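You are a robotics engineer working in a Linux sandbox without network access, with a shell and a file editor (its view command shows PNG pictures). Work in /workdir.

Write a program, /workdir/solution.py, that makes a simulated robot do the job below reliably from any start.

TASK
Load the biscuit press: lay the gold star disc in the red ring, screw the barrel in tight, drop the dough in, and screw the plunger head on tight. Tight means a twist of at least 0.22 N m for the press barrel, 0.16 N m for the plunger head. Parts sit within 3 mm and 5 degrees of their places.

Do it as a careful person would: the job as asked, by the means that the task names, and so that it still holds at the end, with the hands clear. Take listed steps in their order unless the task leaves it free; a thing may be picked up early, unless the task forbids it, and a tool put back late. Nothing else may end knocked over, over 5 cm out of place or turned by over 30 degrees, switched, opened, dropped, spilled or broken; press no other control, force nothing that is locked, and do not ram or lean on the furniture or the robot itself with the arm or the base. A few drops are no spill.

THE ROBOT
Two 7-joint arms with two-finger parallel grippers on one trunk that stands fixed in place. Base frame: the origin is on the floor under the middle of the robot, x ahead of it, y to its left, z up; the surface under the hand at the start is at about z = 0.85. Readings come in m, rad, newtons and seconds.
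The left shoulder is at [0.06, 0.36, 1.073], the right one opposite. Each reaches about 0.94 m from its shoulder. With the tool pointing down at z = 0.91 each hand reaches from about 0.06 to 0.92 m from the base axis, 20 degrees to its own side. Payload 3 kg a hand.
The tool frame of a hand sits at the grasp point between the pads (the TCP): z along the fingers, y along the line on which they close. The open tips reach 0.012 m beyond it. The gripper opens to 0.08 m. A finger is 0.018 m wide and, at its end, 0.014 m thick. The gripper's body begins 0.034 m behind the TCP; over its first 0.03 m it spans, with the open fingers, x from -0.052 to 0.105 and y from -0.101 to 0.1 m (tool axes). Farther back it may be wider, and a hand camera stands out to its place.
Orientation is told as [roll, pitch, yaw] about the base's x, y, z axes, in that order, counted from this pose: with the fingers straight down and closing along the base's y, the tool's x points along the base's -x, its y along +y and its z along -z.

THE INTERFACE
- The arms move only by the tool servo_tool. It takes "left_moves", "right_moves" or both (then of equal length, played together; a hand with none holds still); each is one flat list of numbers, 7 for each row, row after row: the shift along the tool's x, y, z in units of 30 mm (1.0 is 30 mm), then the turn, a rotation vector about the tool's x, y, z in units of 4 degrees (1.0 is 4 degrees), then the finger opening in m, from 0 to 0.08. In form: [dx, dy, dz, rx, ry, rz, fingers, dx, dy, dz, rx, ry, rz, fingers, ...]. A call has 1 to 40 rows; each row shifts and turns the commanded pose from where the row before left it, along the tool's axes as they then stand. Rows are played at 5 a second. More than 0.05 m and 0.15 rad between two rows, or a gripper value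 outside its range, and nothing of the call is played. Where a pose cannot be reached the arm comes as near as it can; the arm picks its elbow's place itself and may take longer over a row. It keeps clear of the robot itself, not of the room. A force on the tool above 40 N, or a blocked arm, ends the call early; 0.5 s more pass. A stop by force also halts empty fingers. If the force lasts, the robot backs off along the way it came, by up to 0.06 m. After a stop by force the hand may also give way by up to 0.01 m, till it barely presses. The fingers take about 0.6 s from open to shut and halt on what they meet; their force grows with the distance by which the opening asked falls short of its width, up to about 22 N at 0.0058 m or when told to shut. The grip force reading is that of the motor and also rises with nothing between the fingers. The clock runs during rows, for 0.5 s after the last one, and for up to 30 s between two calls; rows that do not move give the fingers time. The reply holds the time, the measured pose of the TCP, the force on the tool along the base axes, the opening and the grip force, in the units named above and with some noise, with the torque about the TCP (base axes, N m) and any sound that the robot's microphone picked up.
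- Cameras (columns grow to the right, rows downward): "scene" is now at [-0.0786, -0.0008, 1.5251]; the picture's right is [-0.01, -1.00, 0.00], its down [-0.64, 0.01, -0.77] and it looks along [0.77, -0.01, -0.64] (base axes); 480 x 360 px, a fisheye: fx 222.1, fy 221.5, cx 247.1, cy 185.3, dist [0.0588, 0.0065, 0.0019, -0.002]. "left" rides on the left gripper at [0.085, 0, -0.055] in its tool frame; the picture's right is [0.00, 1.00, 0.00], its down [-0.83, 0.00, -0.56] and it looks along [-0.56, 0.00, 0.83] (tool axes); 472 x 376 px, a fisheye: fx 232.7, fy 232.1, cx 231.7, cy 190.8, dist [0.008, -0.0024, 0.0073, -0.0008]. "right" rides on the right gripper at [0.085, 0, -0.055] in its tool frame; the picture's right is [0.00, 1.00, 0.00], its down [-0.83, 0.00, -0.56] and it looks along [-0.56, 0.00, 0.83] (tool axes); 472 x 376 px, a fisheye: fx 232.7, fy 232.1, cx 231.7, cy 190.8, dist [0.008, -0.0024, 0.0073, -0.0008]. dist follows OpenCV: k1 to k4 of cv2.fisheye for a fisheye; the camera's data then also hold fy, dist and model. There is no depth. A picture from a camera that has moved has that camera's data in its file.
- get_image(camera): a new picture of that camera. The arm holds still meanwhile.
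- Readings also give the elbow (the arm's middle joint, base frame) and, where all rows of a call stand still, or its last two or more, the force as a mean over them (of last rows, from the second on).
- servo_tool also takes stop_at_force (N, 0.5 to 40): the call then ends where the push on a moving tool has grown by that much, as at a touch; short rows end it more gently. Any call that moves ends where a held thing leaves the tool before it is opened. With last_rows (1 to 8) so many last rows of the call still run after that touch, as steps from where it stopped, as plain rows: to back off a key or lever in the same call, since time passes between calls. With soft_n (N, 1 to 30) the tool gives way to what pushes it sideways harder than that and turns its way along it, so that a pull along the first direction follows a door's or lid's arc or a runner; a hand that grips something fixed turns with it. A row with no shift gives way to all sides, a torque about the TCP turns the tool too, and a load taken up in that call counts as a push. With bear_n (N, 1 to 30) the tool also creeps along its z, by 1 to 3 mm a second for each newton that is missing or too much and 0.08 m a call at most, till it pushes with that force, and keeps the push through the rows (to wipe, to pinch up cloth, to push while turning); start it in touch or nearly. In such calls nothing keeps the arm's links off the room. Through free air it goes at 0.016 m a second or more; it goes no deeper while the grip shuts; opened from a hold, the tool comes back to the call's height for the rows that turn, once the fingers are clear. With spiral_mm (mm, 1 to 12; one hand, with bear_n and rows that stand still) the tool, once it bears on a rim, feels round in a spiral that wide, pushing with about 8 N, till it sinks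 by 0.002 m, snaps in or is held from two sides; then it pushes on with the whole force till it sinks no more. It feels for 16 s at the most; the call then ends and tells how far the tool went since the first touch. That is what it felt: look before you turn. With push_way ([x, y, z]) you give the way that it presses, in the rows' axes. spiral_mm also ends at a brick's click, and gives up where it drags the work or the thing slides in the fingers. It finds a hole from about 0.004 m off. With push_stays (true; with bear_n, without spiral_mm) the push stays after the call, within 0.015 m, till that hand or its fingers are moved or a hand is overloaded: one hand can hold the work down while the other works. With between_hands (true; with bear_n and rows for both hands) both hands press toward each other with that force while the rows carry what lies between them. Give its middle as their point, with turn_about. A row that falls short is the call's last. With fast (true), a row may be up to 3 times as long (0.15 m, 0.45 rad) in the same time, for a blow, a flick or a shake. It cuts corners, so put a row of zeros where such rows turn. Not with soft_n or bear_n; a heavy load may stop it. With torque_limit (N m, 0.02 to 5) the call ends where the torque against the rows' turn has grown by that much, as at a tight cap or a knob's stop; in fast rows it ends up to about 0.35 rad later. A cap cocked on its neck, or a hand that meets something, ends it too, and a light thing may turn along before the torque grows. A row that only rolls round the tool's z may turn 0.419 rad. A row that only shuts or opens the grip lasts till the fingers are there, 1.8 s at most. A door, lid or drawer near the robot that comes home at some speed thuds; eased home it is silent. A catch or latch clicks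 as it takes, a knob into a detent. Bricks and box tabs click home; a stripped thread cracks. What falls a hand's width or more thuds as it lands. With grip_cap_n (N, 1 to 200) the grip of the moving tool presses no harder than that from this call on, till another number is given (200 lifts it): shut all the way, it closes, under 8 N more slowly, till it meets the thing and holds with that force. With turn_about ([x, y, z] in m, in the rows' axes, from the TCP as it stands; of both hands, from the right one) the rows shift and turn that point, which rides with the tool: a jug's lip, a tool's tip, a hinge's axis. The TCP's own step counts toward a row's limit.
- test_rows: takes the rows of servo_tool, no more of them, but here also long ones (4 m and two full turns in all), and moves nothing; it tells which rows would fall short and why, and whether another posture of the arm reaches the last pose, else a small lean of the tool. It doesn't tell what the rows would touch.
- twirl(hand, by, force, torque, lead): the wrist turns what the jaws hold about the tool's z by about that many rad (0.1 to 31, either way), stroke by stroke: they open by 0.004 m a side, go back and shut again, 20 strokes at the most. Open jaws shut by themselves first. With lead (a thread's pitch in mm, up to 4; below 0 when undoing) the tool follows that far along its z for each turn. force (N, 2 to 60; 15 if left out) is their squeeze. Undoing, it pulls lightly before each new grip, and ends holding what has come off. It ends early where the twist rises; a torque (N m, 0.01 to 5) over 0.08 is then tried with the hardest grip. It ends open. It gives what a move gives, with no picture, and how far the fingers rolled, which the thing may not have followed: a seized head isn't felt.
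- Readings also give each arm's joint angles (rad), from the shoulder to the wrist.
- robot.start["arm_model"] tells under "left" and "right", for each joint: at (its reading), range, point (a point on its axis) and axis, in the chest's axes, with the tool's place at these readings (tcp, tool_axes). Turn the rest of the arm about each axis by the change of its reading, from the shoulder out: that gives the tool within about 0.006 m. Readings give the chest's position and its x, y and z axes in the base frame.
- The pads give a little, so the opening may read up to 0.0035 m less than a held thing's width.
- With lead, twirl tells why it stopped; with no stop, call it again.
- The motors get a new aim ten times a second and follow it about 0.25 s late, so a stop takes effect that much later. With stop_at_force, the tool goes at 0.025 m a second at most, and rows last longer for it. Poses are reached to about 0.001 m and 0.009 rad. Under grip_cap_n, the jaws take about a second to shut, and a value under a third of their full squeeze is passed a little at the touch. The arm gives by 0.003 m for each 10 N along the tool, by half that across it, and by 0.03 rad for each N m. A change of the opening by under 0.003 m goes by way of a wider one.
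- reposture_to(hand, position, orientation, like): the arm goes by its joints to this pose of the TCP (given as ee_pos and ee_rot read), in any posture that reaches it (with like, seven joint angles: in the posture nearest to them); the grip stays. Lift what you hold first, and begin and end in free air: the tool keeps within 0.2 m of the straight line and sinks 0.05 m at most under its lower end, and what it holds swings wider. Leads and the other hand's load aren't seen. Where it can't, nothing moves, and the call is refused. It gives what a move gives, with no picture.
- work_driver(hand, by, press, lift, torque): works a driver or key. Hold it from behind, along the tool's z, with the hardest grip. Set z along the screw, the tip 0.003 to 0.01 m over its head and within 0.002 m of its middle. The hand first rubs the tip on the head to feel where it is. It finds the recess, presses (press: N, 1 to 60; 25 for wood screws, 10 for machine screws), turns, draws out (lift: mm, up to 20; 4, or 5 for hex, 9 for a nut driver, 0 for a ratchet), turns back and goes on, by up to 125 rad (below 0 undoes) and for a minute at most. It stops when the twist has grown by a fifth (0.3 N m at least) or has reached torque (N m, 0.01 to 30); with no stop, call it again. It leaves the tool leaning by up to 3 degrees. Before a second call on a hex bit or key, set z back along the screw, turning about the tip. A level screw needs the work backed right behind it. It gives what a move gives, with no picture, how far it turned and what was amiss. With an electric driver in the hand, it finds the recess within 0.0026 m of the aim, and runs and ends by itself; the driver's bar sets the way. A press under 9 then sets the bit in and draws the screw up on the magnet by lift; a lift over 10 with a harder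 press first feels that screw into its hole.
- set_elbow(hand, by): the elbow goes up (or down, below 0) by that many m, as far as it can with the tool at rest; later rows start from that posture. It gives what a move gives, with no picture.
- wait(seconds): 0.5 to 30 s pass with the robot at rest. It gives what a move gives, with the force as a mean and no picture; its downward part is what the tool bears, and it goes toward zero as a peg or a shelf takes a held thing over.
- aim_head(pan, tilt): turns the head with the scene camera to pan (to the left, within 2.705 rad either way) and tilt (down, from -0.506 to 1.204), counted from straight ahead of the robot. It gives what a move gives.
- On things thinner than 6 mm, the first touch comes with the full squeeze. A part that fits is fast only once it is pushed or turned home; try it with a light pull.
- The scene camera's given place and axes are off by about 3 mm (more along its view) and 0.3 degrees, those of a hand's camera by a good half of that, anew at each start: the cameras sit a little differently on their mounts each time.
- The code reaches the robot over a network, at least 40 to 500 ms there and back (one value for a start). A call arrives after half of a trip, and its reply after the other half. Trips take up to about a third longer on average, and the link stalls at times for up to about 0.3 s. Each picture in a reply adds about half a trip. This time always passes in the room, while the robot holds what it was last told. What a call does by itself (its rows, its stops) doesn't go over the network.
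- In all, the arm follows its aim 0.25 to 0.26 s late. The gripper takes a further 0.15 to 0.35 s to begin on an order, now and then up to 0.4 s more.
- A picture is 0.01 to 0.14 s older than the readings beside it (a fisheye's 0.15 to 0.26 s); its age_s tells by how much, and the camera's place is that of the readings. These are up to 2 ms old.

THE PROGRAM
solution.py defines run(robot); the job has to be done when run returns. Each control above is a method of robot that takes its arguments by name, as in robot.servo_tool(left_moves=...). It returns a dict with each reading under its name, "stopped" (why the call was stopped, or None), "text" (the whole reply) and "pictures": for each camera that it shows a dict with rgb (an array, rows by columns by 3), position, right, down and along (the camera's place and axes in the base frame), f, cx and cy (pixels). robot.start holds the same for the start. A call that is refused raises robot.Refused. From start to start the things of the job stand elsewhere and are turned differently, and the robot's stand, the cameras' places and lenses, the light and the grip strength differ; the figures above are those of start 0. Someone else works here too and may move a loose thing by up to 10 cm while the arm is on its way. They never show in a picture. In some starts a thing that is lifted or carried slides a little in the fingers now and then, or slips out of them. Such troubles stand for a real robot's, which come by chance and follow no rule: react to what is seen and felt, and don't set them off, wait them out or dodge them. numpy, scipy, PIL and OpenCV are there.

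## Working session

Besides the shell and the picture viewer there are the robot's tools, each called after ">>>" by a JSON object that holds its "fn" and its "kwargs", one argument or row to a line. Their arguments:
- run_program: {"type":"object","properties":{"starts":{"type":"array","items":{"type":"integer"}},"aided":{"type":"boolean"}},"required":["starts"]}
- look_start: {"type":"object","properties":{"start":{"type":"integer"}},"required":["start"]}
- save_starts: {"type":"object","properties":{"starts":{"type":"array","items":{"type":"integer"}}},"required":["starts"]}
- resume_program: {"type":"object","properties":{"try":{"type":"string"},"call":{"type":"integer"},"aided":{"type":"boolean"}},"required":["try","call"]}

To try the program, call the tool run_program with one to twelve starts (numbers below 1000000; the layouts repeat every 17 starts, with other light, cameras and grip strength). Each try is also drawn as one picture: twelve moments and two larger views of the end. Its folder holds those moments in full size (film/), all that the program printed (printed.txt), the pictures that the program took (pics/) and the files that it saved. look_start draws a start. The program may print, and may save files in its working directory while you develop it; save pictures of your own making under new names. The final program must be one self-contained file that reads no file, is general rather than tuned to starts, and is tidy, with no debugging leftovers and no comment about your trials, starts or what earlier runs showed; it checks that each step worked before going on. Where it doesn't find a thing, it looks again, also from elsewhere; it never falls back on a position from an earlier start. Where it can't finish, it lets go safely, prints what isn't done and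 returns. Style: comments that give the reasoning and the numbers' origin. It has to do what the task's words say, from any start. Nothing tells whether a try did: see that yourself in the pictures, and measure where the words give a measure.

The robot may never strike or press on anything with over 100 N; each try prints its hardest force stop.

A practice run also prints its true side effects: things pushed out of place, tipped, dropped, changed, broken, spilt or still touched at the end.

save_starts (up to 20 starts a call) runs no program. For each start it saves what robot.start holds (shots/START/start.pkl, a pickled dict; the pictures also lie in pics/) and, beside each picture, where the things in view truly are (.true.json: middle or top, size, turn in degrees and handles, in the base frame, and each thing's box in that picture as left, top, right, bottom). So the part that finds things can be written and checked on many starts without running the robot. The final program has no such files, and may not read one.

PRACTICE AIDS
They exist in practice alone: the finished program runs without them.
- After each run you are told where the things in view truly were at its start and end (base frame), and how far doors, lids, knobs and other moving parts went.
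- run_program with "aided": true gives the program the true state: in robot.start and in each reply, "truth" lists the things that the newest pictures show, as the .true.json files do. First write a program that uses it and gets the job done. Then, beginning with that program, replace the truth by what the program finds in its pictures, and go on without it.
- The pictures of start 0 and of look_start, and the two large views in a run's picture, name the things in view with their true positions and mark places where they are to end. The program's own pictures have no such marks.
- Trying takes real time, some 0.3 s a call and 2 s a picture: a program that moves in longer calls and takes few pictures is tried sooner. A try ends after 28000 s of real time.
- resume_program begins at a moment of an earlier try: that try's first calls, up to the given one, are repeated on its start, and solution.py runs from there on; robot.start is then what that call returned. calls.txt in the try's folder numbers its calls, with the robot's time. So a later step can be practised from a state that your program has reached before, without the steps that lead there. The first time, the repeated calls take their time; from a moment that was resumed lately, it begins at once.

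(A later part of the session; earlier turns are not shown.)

```bash
cd /workdir && cat src/d_job.py
```

```text
# ---------------------------------------------------------------------------------------------
# Choosing grasps

LEAST_MARK = -0.005     # the hand's outline is generous, and every descent feels its way
TRAVEL_Z = 1.03     # the fingertips pass 3 cm over a barrel that stands in the ring

# How far below a part's top the TCP takes it, and what the jaws then read. The ring and the disc
# are held by the fingers' ends, which have to stay above the table and the disc stand.
DEPTH = {"ring": -0.002, "disc": -0.0015, "barrel": 0.022, "dough": 0.016, "head": 0.006}
WIDTH = {"ring": 0.065, "disc": 0.0535, "barrel": 0.055, "dough": 0.041, "head": 0.013}

ROD_WIDTH = 0.007   # a fallen head is taken by its rod
SPARE = 0.014       # the jaws open this much wider than a part, to fit in between its neighbours


def width_of(name, place):
    return ROD_WIDTH if name == "head" and fallen(place) else WIDTH[name]


def aimed(name, place, pose, depth=None):
    """The pose, turned and moved onto the part, with the palm off its rim and the tips off the table."""
    pose = pose.copy()
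    if name == "head" and not fallen(place):
        pose[5] += wrap(heading(place[:, 0]) - pose[5], np.pi)      # across the handle
    elif tilt(place) > 0.12:
        pose[5] += wrap(heading(place[:, 2]) - pose[5], np.pi)      # across the part's axis
    if depth is None:
        lean = np.arccos(np.clip(-tool_frame(pose)[:, 2] @ place[:, 2], -1, 1))
        depth = min(DEPTH[name], (PALM - 0.006 - RADIUS[name] * np.sin(lean)) / np.cos(lean))
    pose[:3] = transform(place, (0, 0, HEIGHT[name] - depth))
    tips = transform(tool_frame(pose), hand_points(width_of(name, place) + SPARE)[:12])
    pose[2] += max(0.0, TABLE_Z + 0.0005 - tips[:, 2].min())
    return pose


def mark(arm, scene, name, pose, high=TRAVEL_Z, meeting=()):
    """How safe it is to come down from the height high, to a pose that takes or gives a part.

    The mark is the room round the open hand in m, of which 2 cm are plenty; it falls below 0 where
    the hand doesn't fit or the arm doesn't reach. Hanging low over clutter costs a little.
    """
    low, top = arm.yaw_range(pose)
    if not low <= pose[5] <= top:
        return -1.0
    points = transform(tool_frame(pose), hand_points(width_of(name, scene.places[name]) + SPARE))
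    slack = min(arm.slack(pose), arm.slack(raised(pose, max(high, pose[2]))))
    over_clutter = np.maximum(CLUTTER_TOP - points[:, 2], 0) @ (scene.room_at(points) < 0.005)
    return (min(clearance(points, scene.tubes_except([name, *meeting])), 0.02, 0.01 + 2 * slack)
            - 0.006 * over_clutter - 0.0005 * abs(pose[5] - arm.bearing(pose)))


def best(options):
    """Of tuples that begin with a mark, the one with the highest."""
    return max(options, key=lambda option: option[0])


def yaws_at(arm, point):
    return np.arange(*arm.yaw_range(point), np.radians(10))


def plan_delivery(arm, scene, name, grip, foot):
    """The mark and the pose with which a held part is best set down with its foot at a point."""
    poses = [pose_holding(grip, foot, yaw) for yaw in yaws_at(arm, foot)]
    return best((mark(arm, scene, name, pose, pose[2] + 0.025, scene.press()), pose) for pose in poses)


def plan_grasp(arms, scene, name, foot):
    """The hand and the grasp that serve best both to take a part and to deliver it.

    The hand leans only where that gains it room or reach. It may roll round the head's handle.
    A disc on the table is too thin for the corner of a leaning finger.
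    """
    place, options = scene.places[name], []
    leans = [(0, 0), (0, 0.25), (0, -0.25), (0, 0.5)] + [(0.3, 0), (-0.3, 0)] * (name == "head")
    if name == "disc" and place[2, 3] < TABLE_Z + 0.004:
        leans = leans[:1]
    for arm, lean in product(arms, leans):
        poses = [aimed(name, place, np.r_[0, 0, 0, lean, yaw]) for yaw in yaws_at(arm, place[:, 3])]
        high = max(TRAVEL_Z, poses[0][2] + foot[2] - place[2, 3] + 0.025)
        taking, pose = best((mark(arm, scene, name, pose, high), pose) for pose in poses)
        giving, _ = plan_delivery(arm, scene, name, np.linalg.inv(tool_frame(pose)) @ place, foot)
        if min(taking, giving) >= LEAST_MARK:
            preference = 0.02 * arm.slack(pose) - 0.016 * np.hypot(*lean)
            options.append((min(taking, giving) + preference, arm, pose))
    if not options:
        raise Trouble(f"no hand can get at the {name} and deliver it")
    return best(options)[1:]


def side_grasp(arm, name, place, depth, roll, pitch, backwards=False):
    """A grasp of a fallen part, with the camera towards its foot or, backwards, towards its top."""
    low = arm.yaw_range(place[:, 3])[0]
    yaw = low + (heading(place[:, 2]) + np.pi * backwards - low) % (2 * np.pi)
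    return aimed(name, place, np.r_[0, 0, 0, roll, -pitch if backwards else pitch, yaw], depth)


def stand_up_poses(arm, name, place):
    """The depth and the two poses that stand a fallen part up where it lies.

    The hand takes it leaning 45 degrees over its top, and sets it down leaning as far the other
    way; more would bring the wrist or the camera onto the table. That leaves the head 17 degrees
    short of upright, from where it tips onto its cap.
    """
    depth = {"barrel": 0.012, "dough": 0.016, "head": 0.034}[name]
    taking = side_grasp(arm, name, place, depth, 0, np.pi / 4)
    short = tilt(place) - np.pi / 2
    z = TABLE_Z + (HEIGHT[name] - depth) * np.cos(short) + RADIUS[name] * abs(np.sin(short))
    return depth, taking, make_pose(taking, z, taking[5], -np.pi / 4)


def plan_stand_up(arms, scene, name):
    """The hand that is to stand a fallen part up, and the place where the part has to lie for it."""
    now, others, options = scene.places[name], scene.tubes_except([name]), []
    spots = GRID[::20, ::20][scene.free[::20, ::20] > 0.06]
    for arm in arms:
        ways = product(spots, arm.sign * np.array([0, -np.pi / 2]))
        for place in [now] + [lying(name, xy, arm.bearing(xy) + way) for xy, way in ways]:
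            _, taking, giving = stand_up_poses(arm, name, place)
            ends = np.array([place[:3, 3], taking[:3]])
            room = min(distance_aside(ends, tube).min() for tube in others) - 0.05
            effort = 0.01 * (place is not now) + 0.01 * np.linalg.norm((place - now)[:3, 3])
            marks = [mark(arm, scene, name, pose) for pose in (taking, giving)]
            options.append((min(room, *marks) - effort, arm, place))
    return best(options)[1:]


def plan_shift(arms, scene, name, goal):
    """The hand, the depth and the two poses that lay a fallen part in another place."""
    now, options = scene.places[name], []
    depths = [0.05] if name == "head" else HEIGHT[name] * np.array([0.5, 0.35, 0.65, 0.2, 0.8])
    leans = [(0, 0), (0.25, 0), (-0.25, 0), (0.45, 0), (-0.45, 0), (0, 0.3), (0, -0.3), (0, 0.6), (0, -0.6)]
    for arm, depth, (roll, pitch), backwards in product(arms, depths, leans, (False, True)):
        poses = [side_grasp(arm, name, place, depth, roll, tilt(place) - np.pi / 2 + pitch, backwards)
                 for place in (now, goal)]
        marks = [mark(arm, scene, name, pose) for pose in poses]
        options.append((min(marks) - 0.005 * np.hypot(roll, pitch), arm, depth, *poses))
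    if best(options)[0] < LEAST_MARK:
        raise Trouble(f"no hand can get at the fallen {name}")
    return best(options)[1:]


def passing_height(start, goal, points, tubes):
    """The lowest height of the TCP at which points of the tool pass 2 cm over all on the way."""
    path = np.stack([transform(tool_frame(raised(pose, 0)), points)
                     for pose in np.linspace(start, goal, 40)]).reshape(-1, 3)
    z = CLUTTER_TOP + 0.01 - path[:, 2].min()
    for tube in tubes:
        near = path[distance_aside(path, tube) < 0.025]
        z = max(z, top_of(tube) + 0.02 - near[:, 2].min(initial=1.0))
    return z


def work_spot(arms, scene):
    """Where the press is to stand: where the ring is, if that will do, else in the best place.

    Both hands have to reach the handle of the finished press, which they do within 0.74 m of
    their shoulders. The ring needs bare table under it, and the open fingers need 0.07 m round
    it to turn in.
    """
    room = np.minimum(scene.free - 0.045, 0.02)
    for arm in arms:
        room = np.minimum(room, 0.74 - np.linalg.norm(GRID - arm.shoulder[:2], axis=-1))
    for tube in scene.tubes(set(scene.places) - {"ring", "disc"}):
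        room = np.minimum(room, distance_aside(GRID, tube) - 0.07)
    away = np.linalg.norm(GRID - scene.places["ring"][:2, 3], axis=-1)
    if room.flat[away.argmin()] >= min(0.0, room.max() - 0.005):
        return None
    return GRID.reshape(-1, 2)[(room - 0.02 * away).argmax()]


# ---------------------------------------------------------------------------------------------
# The job

# How each thread is worked. The table holds the ring with 0.0105 N m for each newton that the
# hand bears down with, and then lets it slip. So the light press runs the thread in and cannot
# harm it, and the firm press sets the final twist, a third above the one that is asked for.
Thread = namedtuple("Thread", "depth light firm asked")
THREADS = {"barrel": Thread(PALM - 0.001, 12, 28, 0.22), "head": Thread(0.006, 10, 22, 0.16)}

PATIENCE = 12       # troubles after which the job is given up

# Where a hand looks from, as x and y to its own side: first the two usual places, then others.
LOOKOUTS = [[(0.58, 0.09), (0.58, 0.27)], [(0.48, 0.16), (0.70, 0.20), (0.60, 0.42)]]


class Held:
    """A part in a hand.

    grip is its place in the tool's frame, and seen is where pictures show it. The two differ by
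    up to a millimetre along the line of sight, but by the same in every picture. That is found
    out while the part still stands at a known height, so that even a small slide shows later.
    """

    def __init__(self, arm, name, place):
        self.arm, self.name = arm, name
        self.taken_at, self.width = arm.pose, arm.read("gripper_width")
        self.grip = self.seen = np.linalg.inv(arm.tool) @ place

    def is_there(self):
        return abs(self.arm.read("gripper_width") - self.width) < 0.004

    def place(self):
        return self.arm.tool @ self.grip

    def pose_at(self, foot):
        return pose_holding(self.grip, foot, self.arm.pose[5])


class Job:
    def __init__(self, robot):
        readings = dict(robot.start)
        self.arms = [Arm(robot, side, readings) for side in HANDS]
        self.mishaps = (Trouble, robot.Refused)
        self.scene = Scene()
        self.held = None
        self.tight = set()
        self.retrying = False   # whether this step has already led to a fresh survey

    # Getting about

    def travel(self, arm, goal):
        """Takes an empty hand up, over everything, and to a pose in free air."""
        start = arm.pose
        z = max(TRAVEL_Z, passing_height(start, goal, hand_points(OPEN), self.scene.tubes_except([])))
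        if start[2] < z - 0.005:
            arm.go(raised(start, z), rest=0)
        arm.jaws = OPEN
        arm.go(raised(goal, max(z, goal[2])), goal)

    def park(self, arm):
        if np.linalg.norm((arm.pose - arm.parking)[:3]) > 0.03:
            self.travel(arm, arm.parking)
            arm.untwist()

    def make_way_for(self, arm):
        for other in self.arms:
            if other is not arm:
                self.park(other)

    # Looking

    def survey(self):
        views = []
        for lookouts in LOOKOUTS:
            for arm in self.arms:
                self.make_way_for(arm)
                for x, y in lookouts:
                    self.travel(arm, make_pose((x, arm.sign * y), 1.15, 0.0))
                    views.append(arm.look())
            missing = self.scene.survey(views)
            if "dough" in missing and self.scene.on_press("barrel") and self.dough_is_in():
                missing.remove("dough")
            if not missing:
                self.tight &= set(self.scene.press())
                return
        raise Trouble(f"the {' and the '.join(missing)} can't be found")

    def nearest_arm(self, name):
        above = np.r_[self.scene.places[name][:2, 3], TRAVEL_Z, 0, 0, 0]
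        return max(self.arms, key=lambda arm: arm.slack(above))

    def dough_is_in(self, arm=None):
        """Looks straight down the barrel. The camera rides 0.085 m to the side of the TCP."""
        arm, xy = arm or self.nearest_arm("barrel"), self.scene.places["barrel"][:2, 3]
        yaw = arm.bearing(xy) - arm.sign * 2.0
        self.make_way_for(arm)
        self.travel(arm, make_pose(xy + 0.085 * np.array([np.cos(yaw), np.sin(yaw)]), TRAVEL_Z, yaw))
        view = arm.look()
        self.follow(view, self.scene.press())
        if self.scene.star_is_covered(view):
            self.scene.inside.add("dough")
        return "dough" in self.scene.inside

    def follow(self, view, names):
        if not self.scene.follow(view, names):
            raise Trouble(f"the {names[-1]} isn't where it was")

    def calibrate(self, arm):
        """Measures how the camera sits on the hand, by looking at the ring from three sides.

        A wrong seat shifts the ring another way in each view, so the two can be told apart.
        """
        self.make_way_for(arm)
        scene, views = self.scene, []
        place = scene.places["ring"]
        for yaw in arm.bearing(place[:, 3]) + arm.sign * np.array([1.5, -0.6, -2.7]):
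            self.travel(arm, arm.within_reach(make_pose(place[:2, 3], TRAVEL_Z, yaw)))
            views.append(arm.look())
        found = fit(views, scene.tubes(["ring"]), scene.tubes_except(["ring"]), place,
                    [0.01, 0.01, 0, 0, 0, 0], mount_spread=[0.002, 0.002, 0.003, 0.003, 0.003, 0.003])
        if found.support < 0.75:
            raise Trouble("the ring isn't where it was")
        arm.mount = found.mount
        scene.places["ring"] = found.shift @ place

    def fit_held(self, view, loose=True):
        """Where the view shows the held part in the tool's frame.

        The pads fix it across the jaws. Till it is loose, its support fixes its height and tilt.
        """
        name, place = self.held.name, view.tool @ self.held.seen
        spread = [0.004, 0.001, 0.005 * loose, 0.04 * loose, 0.06 * loose, 0.03 * (name == "head")]
        found = fit([view], tubes_at(SHAPES[name], place), self.scene.tubes_except([name]),
                    view.tool, spread)
        if loose and found.support < 0.45:
            raise Trouble(f"the {name} doesn't sit in the hand as it should")
        return np.linalg.inv(view.tool) @ found.shift @ place

    def look_at_held(self):
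        """Makes sure that the part is still held and finds out if it has slid; gives the view."""
        held = self.held
        if not held.is_there():
            raise Trouble(f"the {held.name} has slipped out")
        view = held.arm.look()
        seen = self.fit_held(view)
        held.grip, held.seen = seen @ np.linalg.inv(held.seen) @ held.grip, seen
        self.scene.places[held.name] = held.place()
        return view

    # Taking and setting down

    def grasp(self, arm, name, pose, depth=None):
        """Shuts the jaws on a part, after a look from above and one from just over it."""
        places = self.scene.places
        near = max(map(top_of, self.scene.tubes([name]))) + TIP + 0.018
        self.make_way_for(arm)
        self.travel(arm, raised(aimed(name, places[name], pose, depth), max(near, TRAVEL_Z)))
        view = arm.look()
        for other in [] if self.retrying else self.scene.gone(view):
            raise Trouble(f"the {other} isn't where it was")
        self.follow(view, [name])
        width = width_of(name, places[name])
        arm.set_jaws(width + SPARE)
        if near < TRAVEL_Z - 0.03:
            arm.go(raised(aimed(name, places[name], arm.pose, depth), near))
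            self.follow(arm.look(), [name])
        pose = aimed(name, places[name], np.r_[pose[:5], arm.pose[5]], depth)
        arm.settle(raised(pose, near), 0.002)
        if not arm.feel_down(pose, force=5.0):
            arm.settle(pose, 0.001)
        if arm.pose[2] > pose[2] + 0.004:
            raise Trouble(f"the fingers met something on their way down to the {name}")
        arm.set_jaws(0.0)
        if abs(arm.read("gripper_width") - width) > 0.005:
            raise Trouble(f"the jaws didn't close on the {name} as they should")

    def take(self, arm, name, pose, depth=None):
        if arm.mount is None:
            self.calibrate(arm)
        self.grasp(arm, name, pose, depth)
        self.held = Held(arm, name, self.scene.places[name])

    def pick(self, name, foot):
        """Takes a part that is to go with its foot to a point; gives the pose that puts it there."""
        arm, pose = plan_grasp(self.arms, self.scene, name, foot)
        self.take(arm, name, pose)
        held, view = self.held, arm.look()
        held.grip, held.seen = self.fit_held(view, loose=False), self.fit_held(view)
        room, goal = plan_delivery(arm, self.scene, name, held.grip, foot)
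        if room < LEAST_MARK:
            raise Trouble(f"there is no room to set the {name} down")
        return goal

    def carry(self, goal):
        """Carries the held part, as low as is safe, till the hand is above a pose."""
        held, start = self.held, self.held.arm.pose
        rim = circle(held.name, HEADINGS[::4])
        points = np.vstack([hand_points(held.width), transform(held.grip, rim)])
        z = max(passing_height(start, goal, points, self.scene.tubes_except([held.name])), goal[2] + 0.02)
        held.arm.go(raised(start, max(z, start[2])), raised(goal, z), step=0.025, swing=0.1)

    def let_go(self):
        """Opens the jaws a little, so that they guide what has to drop, and draws the hand back."""
        held, arm = self.held, self.held.arm
        self.scene.places[held.name] = held.place()
        self.held = None
        arm.set_jaws(held.width + SPARE)
        arm.go(arm.pose - np.r_[0.05 * arm.tool[:3, 2], 0, 0, 0])

    def set_down(self, goal):
        """Sets the held part down on whatever it meets near a pose of the hand."""
        arm = self.held.arm
        self.carry(goal)
        arm.go(raised(goal, goal[2] + 0.015), step=0.025)
        arm.feel_down(raised(goal, goal[2] - 0.015))
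        self.let_go()

    def stand_up(self, name):
        """Stands a fallen part on its foot. Where there is no room for that, it is moved first."""
        scene = self.scene
        arm, place = plan_stand_up(self.arms, scene, name)
        if place is not scene.places[name]:
            carrier, depth, taking, giving = plan_shift(self.arms, scene, name, place)
            self.take(carrier, name, taking, depth)
            self.set_down(giving)
        depth, taking, giving = stand_up_poses(arm, name, scene.places[name])
        self.take(arm, name, taking, depth)
        self.set_down(giving)
        self.survey()
        if fallen(scene.places[name]):
            raise Trouble(f"the {name} hasn't stayed on its foot")

    def seat(self, name):
        """Where a part's foot is when the hand lets go of it on the press.

        A thread rests on its first turn. The disc and the dough have to drop the last bit: they
        go down till the fingertips meet the rim.
        """
        rim = transform(self.scene.places[BASE[name]], (0, 0, HEIGHT[BASE[name]]))
        if name in THREADS:
            return rim - LEAD_IN * UP
        if self.held is None:
            return rim + (TIP + DEPTH[name] - HEIGHT[name]) * UP
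        tips = transform(np.linalg.inv(self.held.grip), hand_points(WIDTH[name])[:12])
        return rim - tips[:, 2].min() * UP

    def put_on(self, name):
        """Fetches a part and puts it in or on the press; gives the hand that did so."""
        if fallen(self.scene.places[name]):
            self.stand_up(name)
        press = [part for part in self.scene.press() if part != name]
        self.carry(self.pick(name, self.seat(name)))
        held, arm = self.held, self.held.arm
        hover = (0.005 + LEAD_IN * (name in THREADS)) * UP
        self.follow(self.look_at_held(), press)
        arm.go(held.pose_at(self.seat(name) + hover), step=0.015)
        self.follow(self.look_at_held(), press)
        seat = self.seat(name)
        arm.settle(held.pose_at(seat + hover), 0.0005)
        arm.feel_down(held.pose_at(seat - 0.008 * UP))
        if held.place()[2, 3] > seat[2] + 0.01:
            raise Trouble(f"the {name} doesn't go into the {BASE[name]}")
        self.let_go()
        return arm

    # The steps

    def set_up(self):
        """Stands the ring where it can be worked on, and measures both cameras' seats on it."""
        spot = work_spot(self.arms, self.scene)
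        if spot is None and all(arm.mount is not None for arm in self.arms):
            return
        if spot is not None:
            goal = self.pick("ring", np.r_[spot, TABLE_Z])
            arm = self.held.arm
            self.set_down(goal)
            self.scene.places["ring"] = standing(self.scene.places["ring"][:2, 3])
            self.follow(arm.look(), ["ring"])
        for arm in self.arms:
            if arm.mount is None:
                self.calibrate(arm)
        self.survey()

    def lay_disc(self):
        scene = self.scene
        if not scene.on_press("disc"):
            self.set_up()
            view = self.put_on("disc").look()
            scene.places["disc"] = standing(scene.places["ring"][:2, 3], LEDGE)
            self.follow(view, ["disc"])
        # It can't jam in the bore. With an edge on the rim, it is 7 mm higher and tilts by 16 degrees.
        if abs(scene.places["disc"][2, 3] - LEDGE) > 0.005 or tilt(scene.places["disc"]) > 0.14:
            raise Trouble("the disc doesn't lie flat in the ring")
        del scene.places["disc"]
        scene.inside.add("disc")

    def drop_dough(self):
        arm = self.put_on("dough")
        del self.scene.places["dough"]
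        if not self.dough_is_in(arm):
            raise Trouble("the dough isn't in the barrel")

    def screw_on(self, name):
        """Puts a threaded part on, runs it in stroke by stroke, and tightens it."""
        scene = self.scene
        if not scene.on_press(name):
            self.put_on(name)
        arm = self.nearest_arm(name)
        for count in range(1, 16):
            if self.stroke(arm, name):
                break
            # Three strokes sink a part by 4 mm or more, unless it sits on the rim.
            if count % 3 == 0 and scene.places[name][2, 3] > self.seat(name)[2] - 0.002:
                self.put_on(name)
        else:
            raise Trouble(f"the {name} doesn't come tight")
        self.follow(arm.look(), [name])
        if abs(scene.places[name][2, 3] - HOME[name]) > 0.0025 or tilt(scene.places[name]) > 0.07:
            raise Trouble(f"the {name} isn't home")
        scene.line_up(name, scene.places[name][:2, 3], HOME[name])
        self.tight.add(name)

    def stroke(self, arm, name):
        """Turns a part in as far as the wrist goes in one grip; tells whether it came tight."""
        scene, thread = self.scene, THREADS[name]
        start = arm.yaw_range(scene.places[name][:, 3])[1]
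        # The head's handle has its say in the yaw, by up to a quarter turn either way.
        self.grasp(arm, name, make_pose((0, 0), 0, start - np.pi / 2 * (name == "head")), thread.depth)
        start, foot, tight = arm.pose[5], scene.places[name][2, 3], False
        if foot > HOME[name] + 0.0018:
            # Briskly, but not into the last millimetre: a ring that slips fast judders.
            to_go = 2 * np.pi * (foot - HOME[name] - 0.001) / PITCH
            arm.twist(min(arm.turn_left(), to_go), thread.light, swing=0.14, limit=0.12)
        else:
            # One stop by twist could come from a jolt, so three in a row are asked for.
            for angle in (arm.turn_left() - 0.8, 0.4, 0.4):
                # The press comes on by steps, as the pads may slide down till the palm bears.
                for press in range(thread.firm - 12, thread.firm + 1, 6):
                    arm.move(rest=2, bear_n=press)
                tight = arm.twist(angle, thread.firm, swing=0.07, limit=1.35 * thread.asked)
                if not tight:
                    break
        turned = start - arm.pose[5]
        arm.move(rest=4, bear_n=1)
        arm.set_jaws(WIDTH[name] + SPARE)
        scene.line_up(name, arm.pose[:2], max(HOME[name], foot - PITCH * turned / (2 * np.pi)), -turned)
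        arm.go(raised(arm.pose, foot + HEIGHT[name] + TIP + 0.02))
        return tight

    def steps_left(self):
        steps = [("disc", "lay the star disc in the ring", self.lay_disc),
                 ("barrel", "screw the barrel in tight", partial(self.screw_on, "barrel")),
                 ("dough", "drop the dough in", self.drop_dough),
                 ("head", "screw the plunger head on tight", partial(self.screw_on, "head"))]
        return [(words, step) for name, words, step in steps
                if name not in self.scene.inside | self.tight]

    # Mending

    def back_off(self):
        """Gets both hands empty and open. A part that is still held goes back where it stood."""
        try:
            if self.held and self.held.is_there():
                self.set_down(self.held.taken_at)
        except self.mishaps:
            if self.held:
                arm = self.held.arm
                arm.feel_down(raised(arm.pose, TABLE_Z + TIP))
        self.held = None
        for arm in self.arms:
            if arm.read("ft_force")[2] > 4:
                arm.move(rest=4, bear_n=1)
            if arm.jaws == 0:
                arm.set_jaws(arm.read("gripper_width") + SPARE)

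    def work(self):
        """Takes the steps in their order. After any trouble, it starts from what it then sees."""
        troubles, in_doubt = 0, True
        while self.steps_left() and troubles < PATIENCE:
            try:
                if in_doubt:
                    self.back_off()
                    self.survey()
                    in_doubt = False
                    continue
                words, step = self.steps_left()[0]
                step()
                self.retrying = False
                print(f"Done: {words}.")
            except self.mishaps as trouble:
                print(f"Looking again, because {trouble}.")
                troubles += 1
                in_doubt = self.retrying = True

    def withdraw(self):
        """Leaves the hands empty and clear of the work."""
        for action in (self.back_off, *(partial(self.park, arm) for arm in self.arms)):
            try:
                action()
            except self.mishaps as trouble:
                print(f"A hand may not be clear, because {trouble}.")


def run(robot):
    job = Job(robot)
    job.work()
    job.withdraw()
    for words, _ in job.steps_left():
        print(f"Not done: {words}.")
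```

```bash
cd /workdir && cat src/b_vision.py
```

```text
# ---------------------------------------------------------------------------------------------
# Pictures

class View:
    """A picture from a hand camera, with what is needed to find points of the room in it."""

    def __init__(self, picture, tool, opening, mount):
        """tool: the hand's frame; mount: the camera's true frame within its given one."""
        axes = np.column_stack([unit(np.array(picture[key])) for key in ("right", "down", "along")])
        self.given = frame(picture["position"], axes)
        self.camera = self.given @ mount
        self.focal = np.array([picture["f"], picture["fy"]])
        self.centre = np.array([picture["cx"], picture["cy"]])
        self.dist = picture["dist"]
        self.tool = tool
        # Each finger, a little stouter than it is: the pad, and the link out to the body.
        self.fingers = []
        for side in (-1, 1):
            pad, knuckle = side * (opening / 2 + 0.008), side * (opening / 2 + 0.022)
            self.fingers += tubes_at([Tube((0, pad, TIP), (0, pad, -0.012), 0.012, 0, None),
                                      Tube((0, pad, -0.005), (0, knuckle, -0.04), 0.013, 0, None)],
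                                     tool)
        # The gripper's grey body fills the bottom of every picture and so gives the colour
        # cast; the picture's median gives the exposure.
        rgb = cv2.GaussianBlur(picture["rgb"].astype(np.float32), (0, 0), 0.8)
        rows, columns = rgb.shape[:2]
        body = np.median(rgb[-12:-2, columns // 3:-columns // 3].reshape(-1, 3), axis=0) + 1
        rgb *= body[1] / body
        rgb /= np.median(rgb[:2 * rows // 3, columns // 5:-columns // 5, 1]) + 1
        red, green, blue = cv2.split(rgb)
        self.rgb = rgb
        self.channels = {GREY: (red + green + blue) / 3, RED: red - green, YELLOW: green - blue}
        self.hue = np.log((rgb[..., :2] + 0.045) / (rgb[..., 1:] + 0.045))

    @property
    def eye(self):
        return self.camera[:3, 3]

    def project(self, points):
        """Pixels of points of the room, by OpenCV's fisheye model."""
        local = (points - self.eye) @ self.camera[:3, :3]
        off_axis = np.hypot(local[..., 0], local[..., 1]) + 1e-12
        angle = np.arctan2(off_axis, local[..., 2])
        bent = angle * np.polyval([*self.dist[::-1], 1.0], angle ** 2)
        return self.centre + self.focal * local[..., :2] * (bent / off_axis)[..., None]

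    def shows(self, points, pixels):
        """Which points lie in the lens's image circle (1.02 rad) and clear of the hand's body."""
        rows, columns = self.rgb.shape[:2]
        inside = ((pixels > 4) & (pixels < [columns - 5, rows - 5])).all(axis=-1)
        inside &= np.linalg.norm((pixels - self.centre) / self.focal, axis=-1) < 1.02
        rays = (points - self.eye) @ self.tool[:3, :3]
        return inside & (rays[..., 2] > -0.40 * rays[..., 0])

    def likeness(self, colour):
        """A picture of how like a colour of COLOURS each pixel is, from 0 to 1."""
        hue, spread = COLOURS[colour]
        return np.exp(-0.5 * (((self.hue - hue) / spread) ** 4).sum(axis=-1)).astype(np.float32)


# log(red / green) and log(green / blue) of the parts, and how far these may stray: as far as the
# nearest other colours allow (the wooden stand, the orange disc, the olive floor).
COLOURS = {"red": ((0.85, 0.03), (0.45, 0.17)),
           "gold": ((0.24, 0.88), (0.14, 0.27)),
           "tan": ((0.125, 0.38), (0.06, 0.11)),
           "wood": ((0.40, 0.45), (0.22, 0.17))}


def sample(image, pixels):
    pixels = pixels.astype(np.float32)
    return cv2.remap(image, pixels[..., 0], pixels[..., 1], cv2.INTER_LINEAR,
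                     borderMode=cv2.BORDER_REPLICATE)


def hidden(points, eye, tubes, margin):
    """Which points lie behind the wall of one of the tubes, thickened by the margin."""
    behind = np.zeros(points.shape[:-1], bool)
    for tube in tubes:
        length = np.linalg.norm(tube.end - tube.start)
        axis = (tube.end - tube.start) / length
        offset, ray = points - tube.start, eye - points
        height, climb = offset @ axis, ray @ axis + 1e-12
        # The stretch of the ray between the tube's two ends, and its distances from the axis.
        first, last = np.clip(np.sort([(-margin - height) / climb,
                                       (length + margin - height) / climb], axis=0), 0, 1)
        offset, ray = offset - height[..., None] * axis, ray - climb[..., None] * axis
        nearest = np.clip(-(offset * ray).sum(-1) / ((ray * ray).sum(-1) + 1e-12), first, last)
        out = [np.linalg.norm(offset + t[..., None] * ray, axis=-1) for t in (nearest, first, last)]
        behind |= ((last > first) & (out[0] < tube.radius + margin)
                   & (np.maximum(out[1], out[2]) > tube.bore - margin))
    return behind


# ---------------------------------------------------------------------------------------------
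# Fitting parts to edges

Outline = namedtuple("Outline", "points tangents outwards channel")


def outlines(tube, eye):
    """The edges that a tube shows to an eye: its silhouette and, on the steel one, its bore."""
    length = np.linalg.norm(tube.end - tube.start)
    axis = (tube.end - tube.start) / length
    height = (eye - tube.start) @ axis
    aside = eye - tube.start - height * axis
    toward = unit(aside + 1e-9)
    across = np.cross(axis, toward)
    grazing = np.arccos(min(1.0, tube.radius / (np.linalg.norm(aside) + 1e-9)))
    angles = np.linspace(-np.pi, np.pi, int(2 * np.pi * tube.radius / 0.003), endpoint=False)
    radial = np.outer(np.cos(angles), toward) + np.outer(np.sin(angles), across)
    around = np.cross(axis, radial)
    pieces, found = [], []
    for centre, face_seen in ((tube.start, height < 0), (tube.end, height > length)):
        # An end's circle is silhouette where just one of its face and the wall is seen.
        edge = (np.abs(angles) < grazing) != face_seen
        pieces.append((centre + tube.radius * radial[edge], around[edge], radial[edge]))
        if face_seen and tube.channel == GREY and tube.bore:
            found.append(Outline(centre + tube.bore * radial, around, radial, GREY))
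    steps = np.arange(0.003, length - 0.002, 0.004)
    for angle in (-grazing, grazing) if grazing > 0 else ():
        out = np.cos(angle) * toward + np.sin(angle) * across
        line = tube.start + tube.radius * out + np.outer(steps, axis)
        pieces.append((line, np.tile(axis, (len(steps), 1)), np.tile(out, (len(steps), 1))))
    silhouette = [np.vstack(column) for column in zip(*pieces)]
    # Steel takes the colour of what it mirrors, so any change counts at its silhouette.
    return found + [Outline(*silhouette, None if tube.channel == GREY else tube.channel)]


def seek_edges(view, outline, reach):
    """Searches across an outline for the picture's edges, as far as reach (m) or 2 pixels.

    Gives for each point the edge's offset (pixels), its strength (1 is a clear edge), and the
    gradient of that offset for a shift of the point in the room.
    """
    points = outline.points
    pixels = view.project(points)
    slopes = np.stack([view.project(points + 1e-4 * e) - pixels for e in np.eye(3)], -1) / 1e-4
    along = np.einsum("nij,nj->ni", slopes, outline.tangents)
    normals = unit(along[:, ::-1] * [1, -1])
    gradients = np.einsum("ni,nij->nj", normals, slopes)
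    sign = np.where((gradients * outline.outwards).sum(-1) < 0, -1.0, 1.0)[:, None]
    normals, gradients = normals * sign, gradients * sign
    span = np.maximum(2.0, reach * np.linalg.norm(gradients, axis=1))[:, None]
    steps = 0.5 * np.arange(-int(2 * span.max()) - 3, int(2 * span.max()) + 4)
    spots = pixels[:, None] + steps[None, :, None] * normals[:, None]
    if outline.channel is None:
        line = sample(view.rgb, spots)
        rise = np.linalg.norm(line[:, 4:] - line[:, :-4], axis=-1) / np.sqrt(3)
    else:
        # Outwards a part's colour falls, while the barrel's dark bore gives way to its rim.
        line = sample(view.channels[outline.channel], spots)
        rise = (line[:, 4:] - line[:, :-4]) * (1 if outline.channel == GREY else -1)
    steps = steps[2:-2]
    peaks = (rise[:, 1:-1] >= rise[:, :-2]) & (rise[:, 1:-1] >= rise[:, 2:])
    nearness = np.clip(1.2 - (steps[1:-1] / span) ** 2, 0, 1)
    merit = peaks * np.sqrt(np.maximum(rise[:, 1:-1], 0)) * nearness
    best, rows = merit.argmax(axis=1) + 1, np.arange(len(points))
    before, top, after = (rise[rows, best + k] for k in (-1, 0, 1))
    offsets = steps[best] + 0.25 * (after - before) / np.maximum(2 * top - before - after, 1e-6)
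    strengths = np.where(merit.max(axis=1) > 0, top / 0.10, 0)
    return np.clip(offsets, -span[:, 0] - 1, span[:, 0] + 1), strengths, gradients


def measure(view, tubes, screens, reach):
    """Seeks every edge of the tubes that the view shows, with the screens standing in the way.

    Gives the points, their offsets, clearness (0 to 1), weights and gradients, and the share of
    the edges that is in sight.
    """
    columns, total = [(np.zeros((0, 3)), *np.zeros((3, 0)), np.zeros((0, 3)))], 0
    for tube in (tube for tube in tubes if tube.channel is not None):
        others = [other for other in tubes + screens + view.fingers if other is not tube]
        for outline in outlines(tube, view.eye):
            total += len(outline.points)
            seen = view.shows(outline.points, view.project(outline.points))
            seen &= ~hidden(outline.points, view.eye, others, 0.0007)
            if seen.any():
                outline = Outline(*(column[seen] for column in outline[:3]), outline.channel)
                offsets, strengths, gradients = seek_edges(view, outline, reach)
                weights = np.full(len(offsets), 0.25 if outline.channel is None else 1.0)
                columns.append((outline.points, offsets, np.clip(strengths, 0, 1) ** 2, weights,
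                                gradients))
    columns = [np.concatenate(column) for column in zip(*columns)]
    return *columns, len(columns[0]) / total


Fit = namedtuple("Fit", "shift support in_sight mount")


def fit(views, tubes, screens, about, spread, reach=0.008, mount_spread=np.zeros(6)):
    """Shifts and turns tubes as one body till their edges lie on those in the pictures.

    spread is how far they may be off, in m and rad along and about the axes of the frame about.
    With a mount_spread the camera's seat on the hand is solved for too. The support is the
    share of the edges in sight that the pictures confirm.
    """
    scale = np.r_[spread, mount_spread]
    cameras = [view.camera for view in views]
    solution = np.zeros(12)

    def motion(six):
        return frame(six[:3], turn(six[3:]))

    def levers(points, gradients, origin):
        torque = np.cross(points - origin[:3, 3], gradients)
        return np.hstack([gradients @ origin[:3, :3], torque @ origin[:3, :3]])

    for width in (reach, reach, reach / 2, 0.002, 0.001):
        moved = about @ motion(solution[:6])
        shift = moved @ np.linalg.inv(about)
        rows, in_sight = [], 0.0
        for view, camera in zip(views, cameras):
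            view.camera = camera @ motion(solution[6:])
            points, offsets, clear, weights, gradients, share = measure(
                view, tubes_at(tubes, shift), screens, width)
            jacobian = np.hstack([levers(points, gradients, moved),
                                  -levers(points, gradients, view.camera)])
            rows.append((jacobian, offsets, clear, weights, np.linalg.norm(gradients, axis=1)))
            in_sight = max(in_sight, share)
            view.camera = camera
        jacobian, offsets, clear, weights, pixels_per_m = map(np.concatenate, zip(*rows))
        # Reweighted least squares, in units of the spreads. Edges are good to about a pixel.
        wanted, jacobian = offsets + jacobian @ solution, jacobian * scale
        misses, tolerance = offsets, np.maximum(0.8, 0.4 * width * pixels_per_m)
        for _ in range(5):
            trust = clear * weights / (1 + (misses / tolerance) ** 2)
            scaled = np.linalg.solve((jacobian.T * trust) @ jacobian + np.eye(12),
                                     (jacobian.T * trust) @ wanted)
            misses = wanted - jacobian @ scaled
        solution = scaled * scale
    confirmed = clear * (np.abs(misses) < np.maximum(1.0, 0.001 * pixels_per_m))
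    return Fit(about @ motion(solution[:6]) @ np.linalg.inv(about),
               confirmed @ weights / (weights.sum() + 1e-9), in_sight, motion(solution[6:]))


# ---------------------------------------------------------------------------------------------
# Searching the table

CELL = 0.002
GRID = np.stack(np.meshgrid(np.arange(0.34, 1.0, CELL), np.arange(-0.56, 0.56, CELL),
                            indexing="ij"), axis=-1)
HEADINGS = np.radians(np.arange(0, 360, 7.5))


def band(inner, outer):
    return lambda x, y: (inner <= np.hypot(x, y)) & (np.hypot(x, y) <= outer)


def bar(centre, length, width):
    return lambda x, y: (np.abs(x - centre) <= length / 2) & (np.abs(y) <= width / 2)


# Level slices through a part, standing and fallen: height, shape and weight. The part's colour
# must fill those of positive weight and be missing from the others.
COLOUR = {"ring": "red", "head": "red", "dough": "tan", "disc": "gold"}
STANDING_SLICES = {
    "ring": [(0.026, band(0.028, 0.033), 0.6), (0.008, band(0.025, 0.032), 0.4),
             (0.027, band(0.037, 0.043), -0.5)],
    "head": [(0.018, band(0.010, 0.030), 0.5), (0.099, band(0, 0.006), 0.5),
             (0.018, band(0.037, 0.043), -0.3)],
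    "dough": [(0.066, band(0, 0.018), 0.6), (0.015, band(0, 0.018), 0.4),
              (0.070, band(0.025, 0.031), -0.8)],
    "disc": [(0.003, band(0.014, 0.025), 1.0), (0.003, band(0.030, 0.036), -0.8)],
}
FALLEN_SLICES = {
    "head": [(0.008, bar(0.044, 0.008, 0.054), 0.5), (0.060, bar(-0.033, 0.010, 0.032), 0.5),
             (0.010, bar(0.016, 0.024, 0.060), -0.3)],
    "dough": [(0.021, bar(0, 0.062, 0.034), 1.0)],
}


def cells_at(z):
    return np.dstack([GRID, np.full(GRID.shape[:2], z)])


def overhead(view, image, z):
    """An image laid out on GRID at the height z, and which cells of it the view shows."""
    points = cells_at(z)
    pixels = view.project(points)
    return sample(image, pixels), view.shows(points, pixels)


def mean_over(layer, shape, yaw=0.0):
    """For each cell, a layer's mean over a shape round it, turned by the yaw."""
    x, y = CELL * np.mgrid[-35:36, -35:36]
    kernel = shape(x * np.cos(yaw) + y * np.sin(yaw), y * np.cos(yaw) - x * np.sin(yaw))
    return cv2.filter2D(layer.astype(np.float32), -1, kernel / kernel.sum())


def colour_scores(view, name, slices, foot, yaws):
    """For each yaw and cell, how well the part's colour fits the slices (about 1 at best)."""
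    likeness, scores = view.likeness(COLOUR[name]), 0.0
    for height, shape, weight in slices:
        layer, shown = overhead(view, likeness, foot + height)
        layer = np.where(shown, layer, weight < 0)
        scores += weight * np.stack([mean_over(layer, shape, yaw) for yaw in yaws])
    return scores


def standing_barrel_score(view, foot):
    """The barrel is grey on grey: only its rim stands out, lighter than the bore all round."""
    layer, shown = overhead(view, view.channels[GREY], foot + HEIGHT["barrel"])
    score = 0.0
    for angle in HEADINGS[::2]:
        way = np.array([np.cos(angle), np.sin(angle)]) / CELL
        bore, rim, beyond = (np.roll(layer, np.round(-radius * way).astype(int), (0, 1))
                             for radius in (0.0215, 0.0265, 0.032))
        score += (np.clip((rim - bore) / 0.12, -1, 1)
                  + 0.5 * np.clip((rim - beyond) / 0.12, -0.3, 1)) / 36
    return score * (mean_over(shown, band(0, 0.032)) > 0.99)


def fallen_barrel_score(view, yaw):
    """A fallen barrel shows edges along both sides and across both ends, but few in between."""
    radius, length, grey = RADIUS["barrel"], HEIGHT["barrel"], view.channels[GREY]
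    axis = np.array([np.cos(yaw), np.sin(yaw), 0.0])
    middles = cells_at(TABLE_Z + radius)[::2, ::2]

    def edge(outwards, across):
        points = middles + radius * outwards
        before, after = (view.project(points + step * across) for step in (-0.003, 0.003))
        contrast = np.minimum(np.abs(sample(grey, before) - sample(grey, after)) / 0.15, 1)
        return cv2.resize(contrast * view.shows(points, before), GRID.shape[1::-1])

    side = unit(np.cross(axis, view.eye - middles))
    sides = np.sqrt(edge(side, side) * edge(-side, side))
    hoops = np.mean([edge(turn(angle * axis) @ UP, axis) for angle in (-0.9, 0, 0.9)], axis=0)
    foot, top = (mean_over(hoops, bar(end * length / 2, 0.004, 0.004), yaw) for end in (-1, 1))
    return (0.8 * mean_over(sides, bar(0, length, 0.004), yaw) + 0.5 * np.sqrt(np.abs(foot * top))
            - 0.8 * mean_over(hoops, bar(0, 0.7 * length, 0.004), yaw))


def upside_down(views, place):
    """Whether the barrel's ends are swapped: its lower half is plain, and its upper one banded."""
    banding = 0.0
    for view in views:
        facing = heading(transform(np.linalg.inv(place), view.eye))
        rim = circle("barrel", facing + np.linspace(-0.9, 0.9, 25))
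        wall = transform(place, rim + np.linspace(0.015, 0.095, 41)[:, None, None] * UP)
        pixels = view.project(wall)
        grey = sample(view.channels[GREY], pixels)
        change = (np.abs(grey[2:] - grey[:-2]) * view.shows(wall, pixels)[1:-1]).mean(axis=1)
        banding += change[20:].sum() - change[:19].sum()
    return banding < 0


def peaks(scores):
    """Where the scores of the views peak: the four best as (score, yaw's index, xy).

    A part scores 0.75 or more in its two best views, and most other things stay under 0.6.
    """
    by_yaw = np.sort(scores, axis=0)[-2:].mean(axis=0)
    score = by_yaw.max(axis=0)
    cells = np.argwhere((score == ndimage.maximum_filter(score, size=15)) & (score > 0.6))
    return sorted(((score[i, j], by_yaw[:, i, j].argmax(), GRID[i, j]) for i, j in cells),
                  key=lambda peak: -peak[0])[:4]


def standing_guesses(views, name, feet):
    """Places where a part may stand at one of these heights, each with its score."""
    for foot in feet:
        scores = [[standing_barrel_score(view, foot)] if name == "barrel" else
                  colour_scores(view, name, STANDING_SLICES[name], foot, [0.0]) for view in views]
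        for score, _, xy in peaks(scores):
            yaw = 0.0
            if name == "head":
                yaw = bar_heading(views, "red", np.r_[xy, foot + 0.099],
                                  np.arange(0.008, 0.028, 0.004), [0])
            yield score, standing(xy, foot, yaw)
    if name == "ring":      # With the disc in it, it shows more gold than red.
        for score, place in standing_guesses(views, "disc", [LEDGE]):
            yield score, standing(place[:2, 3])


def fallen_guesses(views, name):
    """Places where a part may lie, each with its score. Only the head's ends differ in outline."""
    yaws = HEADINGS[::2] if name == "head" else HEADINGS[HEADINGS < np.pi]
    scores = [[fallen_barrel_score(view, yaw) for yaw in yaws] if name == "barrel" else
              colour_scores(view, name, FALLEN_SLICES[name], TABLE_Z, yaws) for view in views]
    for score, index, xy in peaks(scores):
        yield score, lying(name, xy, yaws[index])


def bar_heading(views, colour, point, lengths, widths):
    """The heading along which a bar of a colour runs through a point."""
    headings = np.radians(np.arange(0, 180, 3))
    along, across = (v.ravel() for v in np.meshgrid(np.r_[lengths, -lengths], widths))
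    offsets = np.column_stack([along, across, 0 * along])
    points = np.stack([transform(standing(point, point[2], yaw), offsets) for yaw in headings])
    votes = sum(sample(view.likeness(colour), view.project(points)).mean(axis=1) for view in views)
    return headings[ndimage.gaussian_filter1d(votes, 1.5, mode="wrap").argmax()]


def free_table(views, tubes):
    """For each cell, the distance to the table's edge or to anything on it but the tubes.

    Bare steel is smooth and colourless. Its gleams lie elsewhere in each view, so a cell counts
    as taken only where half of the views that show it agree.
    """
    taken = shown_by = 0
    table = cells_at(TABLE_Z)[::2, ::2]
    for view in views:
        grey = np.log(view.channels[GREY] + 0.3)
        edges = np.hypot(cv2.Sobel(grey, -1, 1, 0), cv2.Sobel(grey, -1, 0, 1)) / 8 > 0.022
        busy, shown = overhead(view, (edges | (view.hue[..., 1] > 0.12)).astype(np.float32), TABLE_Z)
        covered = hidden(table, view.eye, tubes + view.fingers, 0.008)
        shown &= ~covered.repeat(2, 0).repeat(2, 1)[:shown.shape[0], :shown.shape[1]]
        taken += shown & ndimage.binary_dilation(shown & (busy > 0.5), iterations=2)
        shown_by += shown
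    free = 2 * taken < shown_by
    for tube in tubes:
        free |= distance_aside(GRID, tube) < 0.014
    # Specks under 3 cm across are stains or shadows; smooth islands are the insides of things.
    blobs, _ = ndimage.label(~free)
    free |= np.bincount(blobs.ravel())[blobs] < 250
    islands, _ = ndimage.label(free)
    free = islands == np.bincount(islands[free]).argmax()
    return CELL * ndimage.distance_transform_edt(np.pad(free, 1))[1:-1, 1:-1]
```

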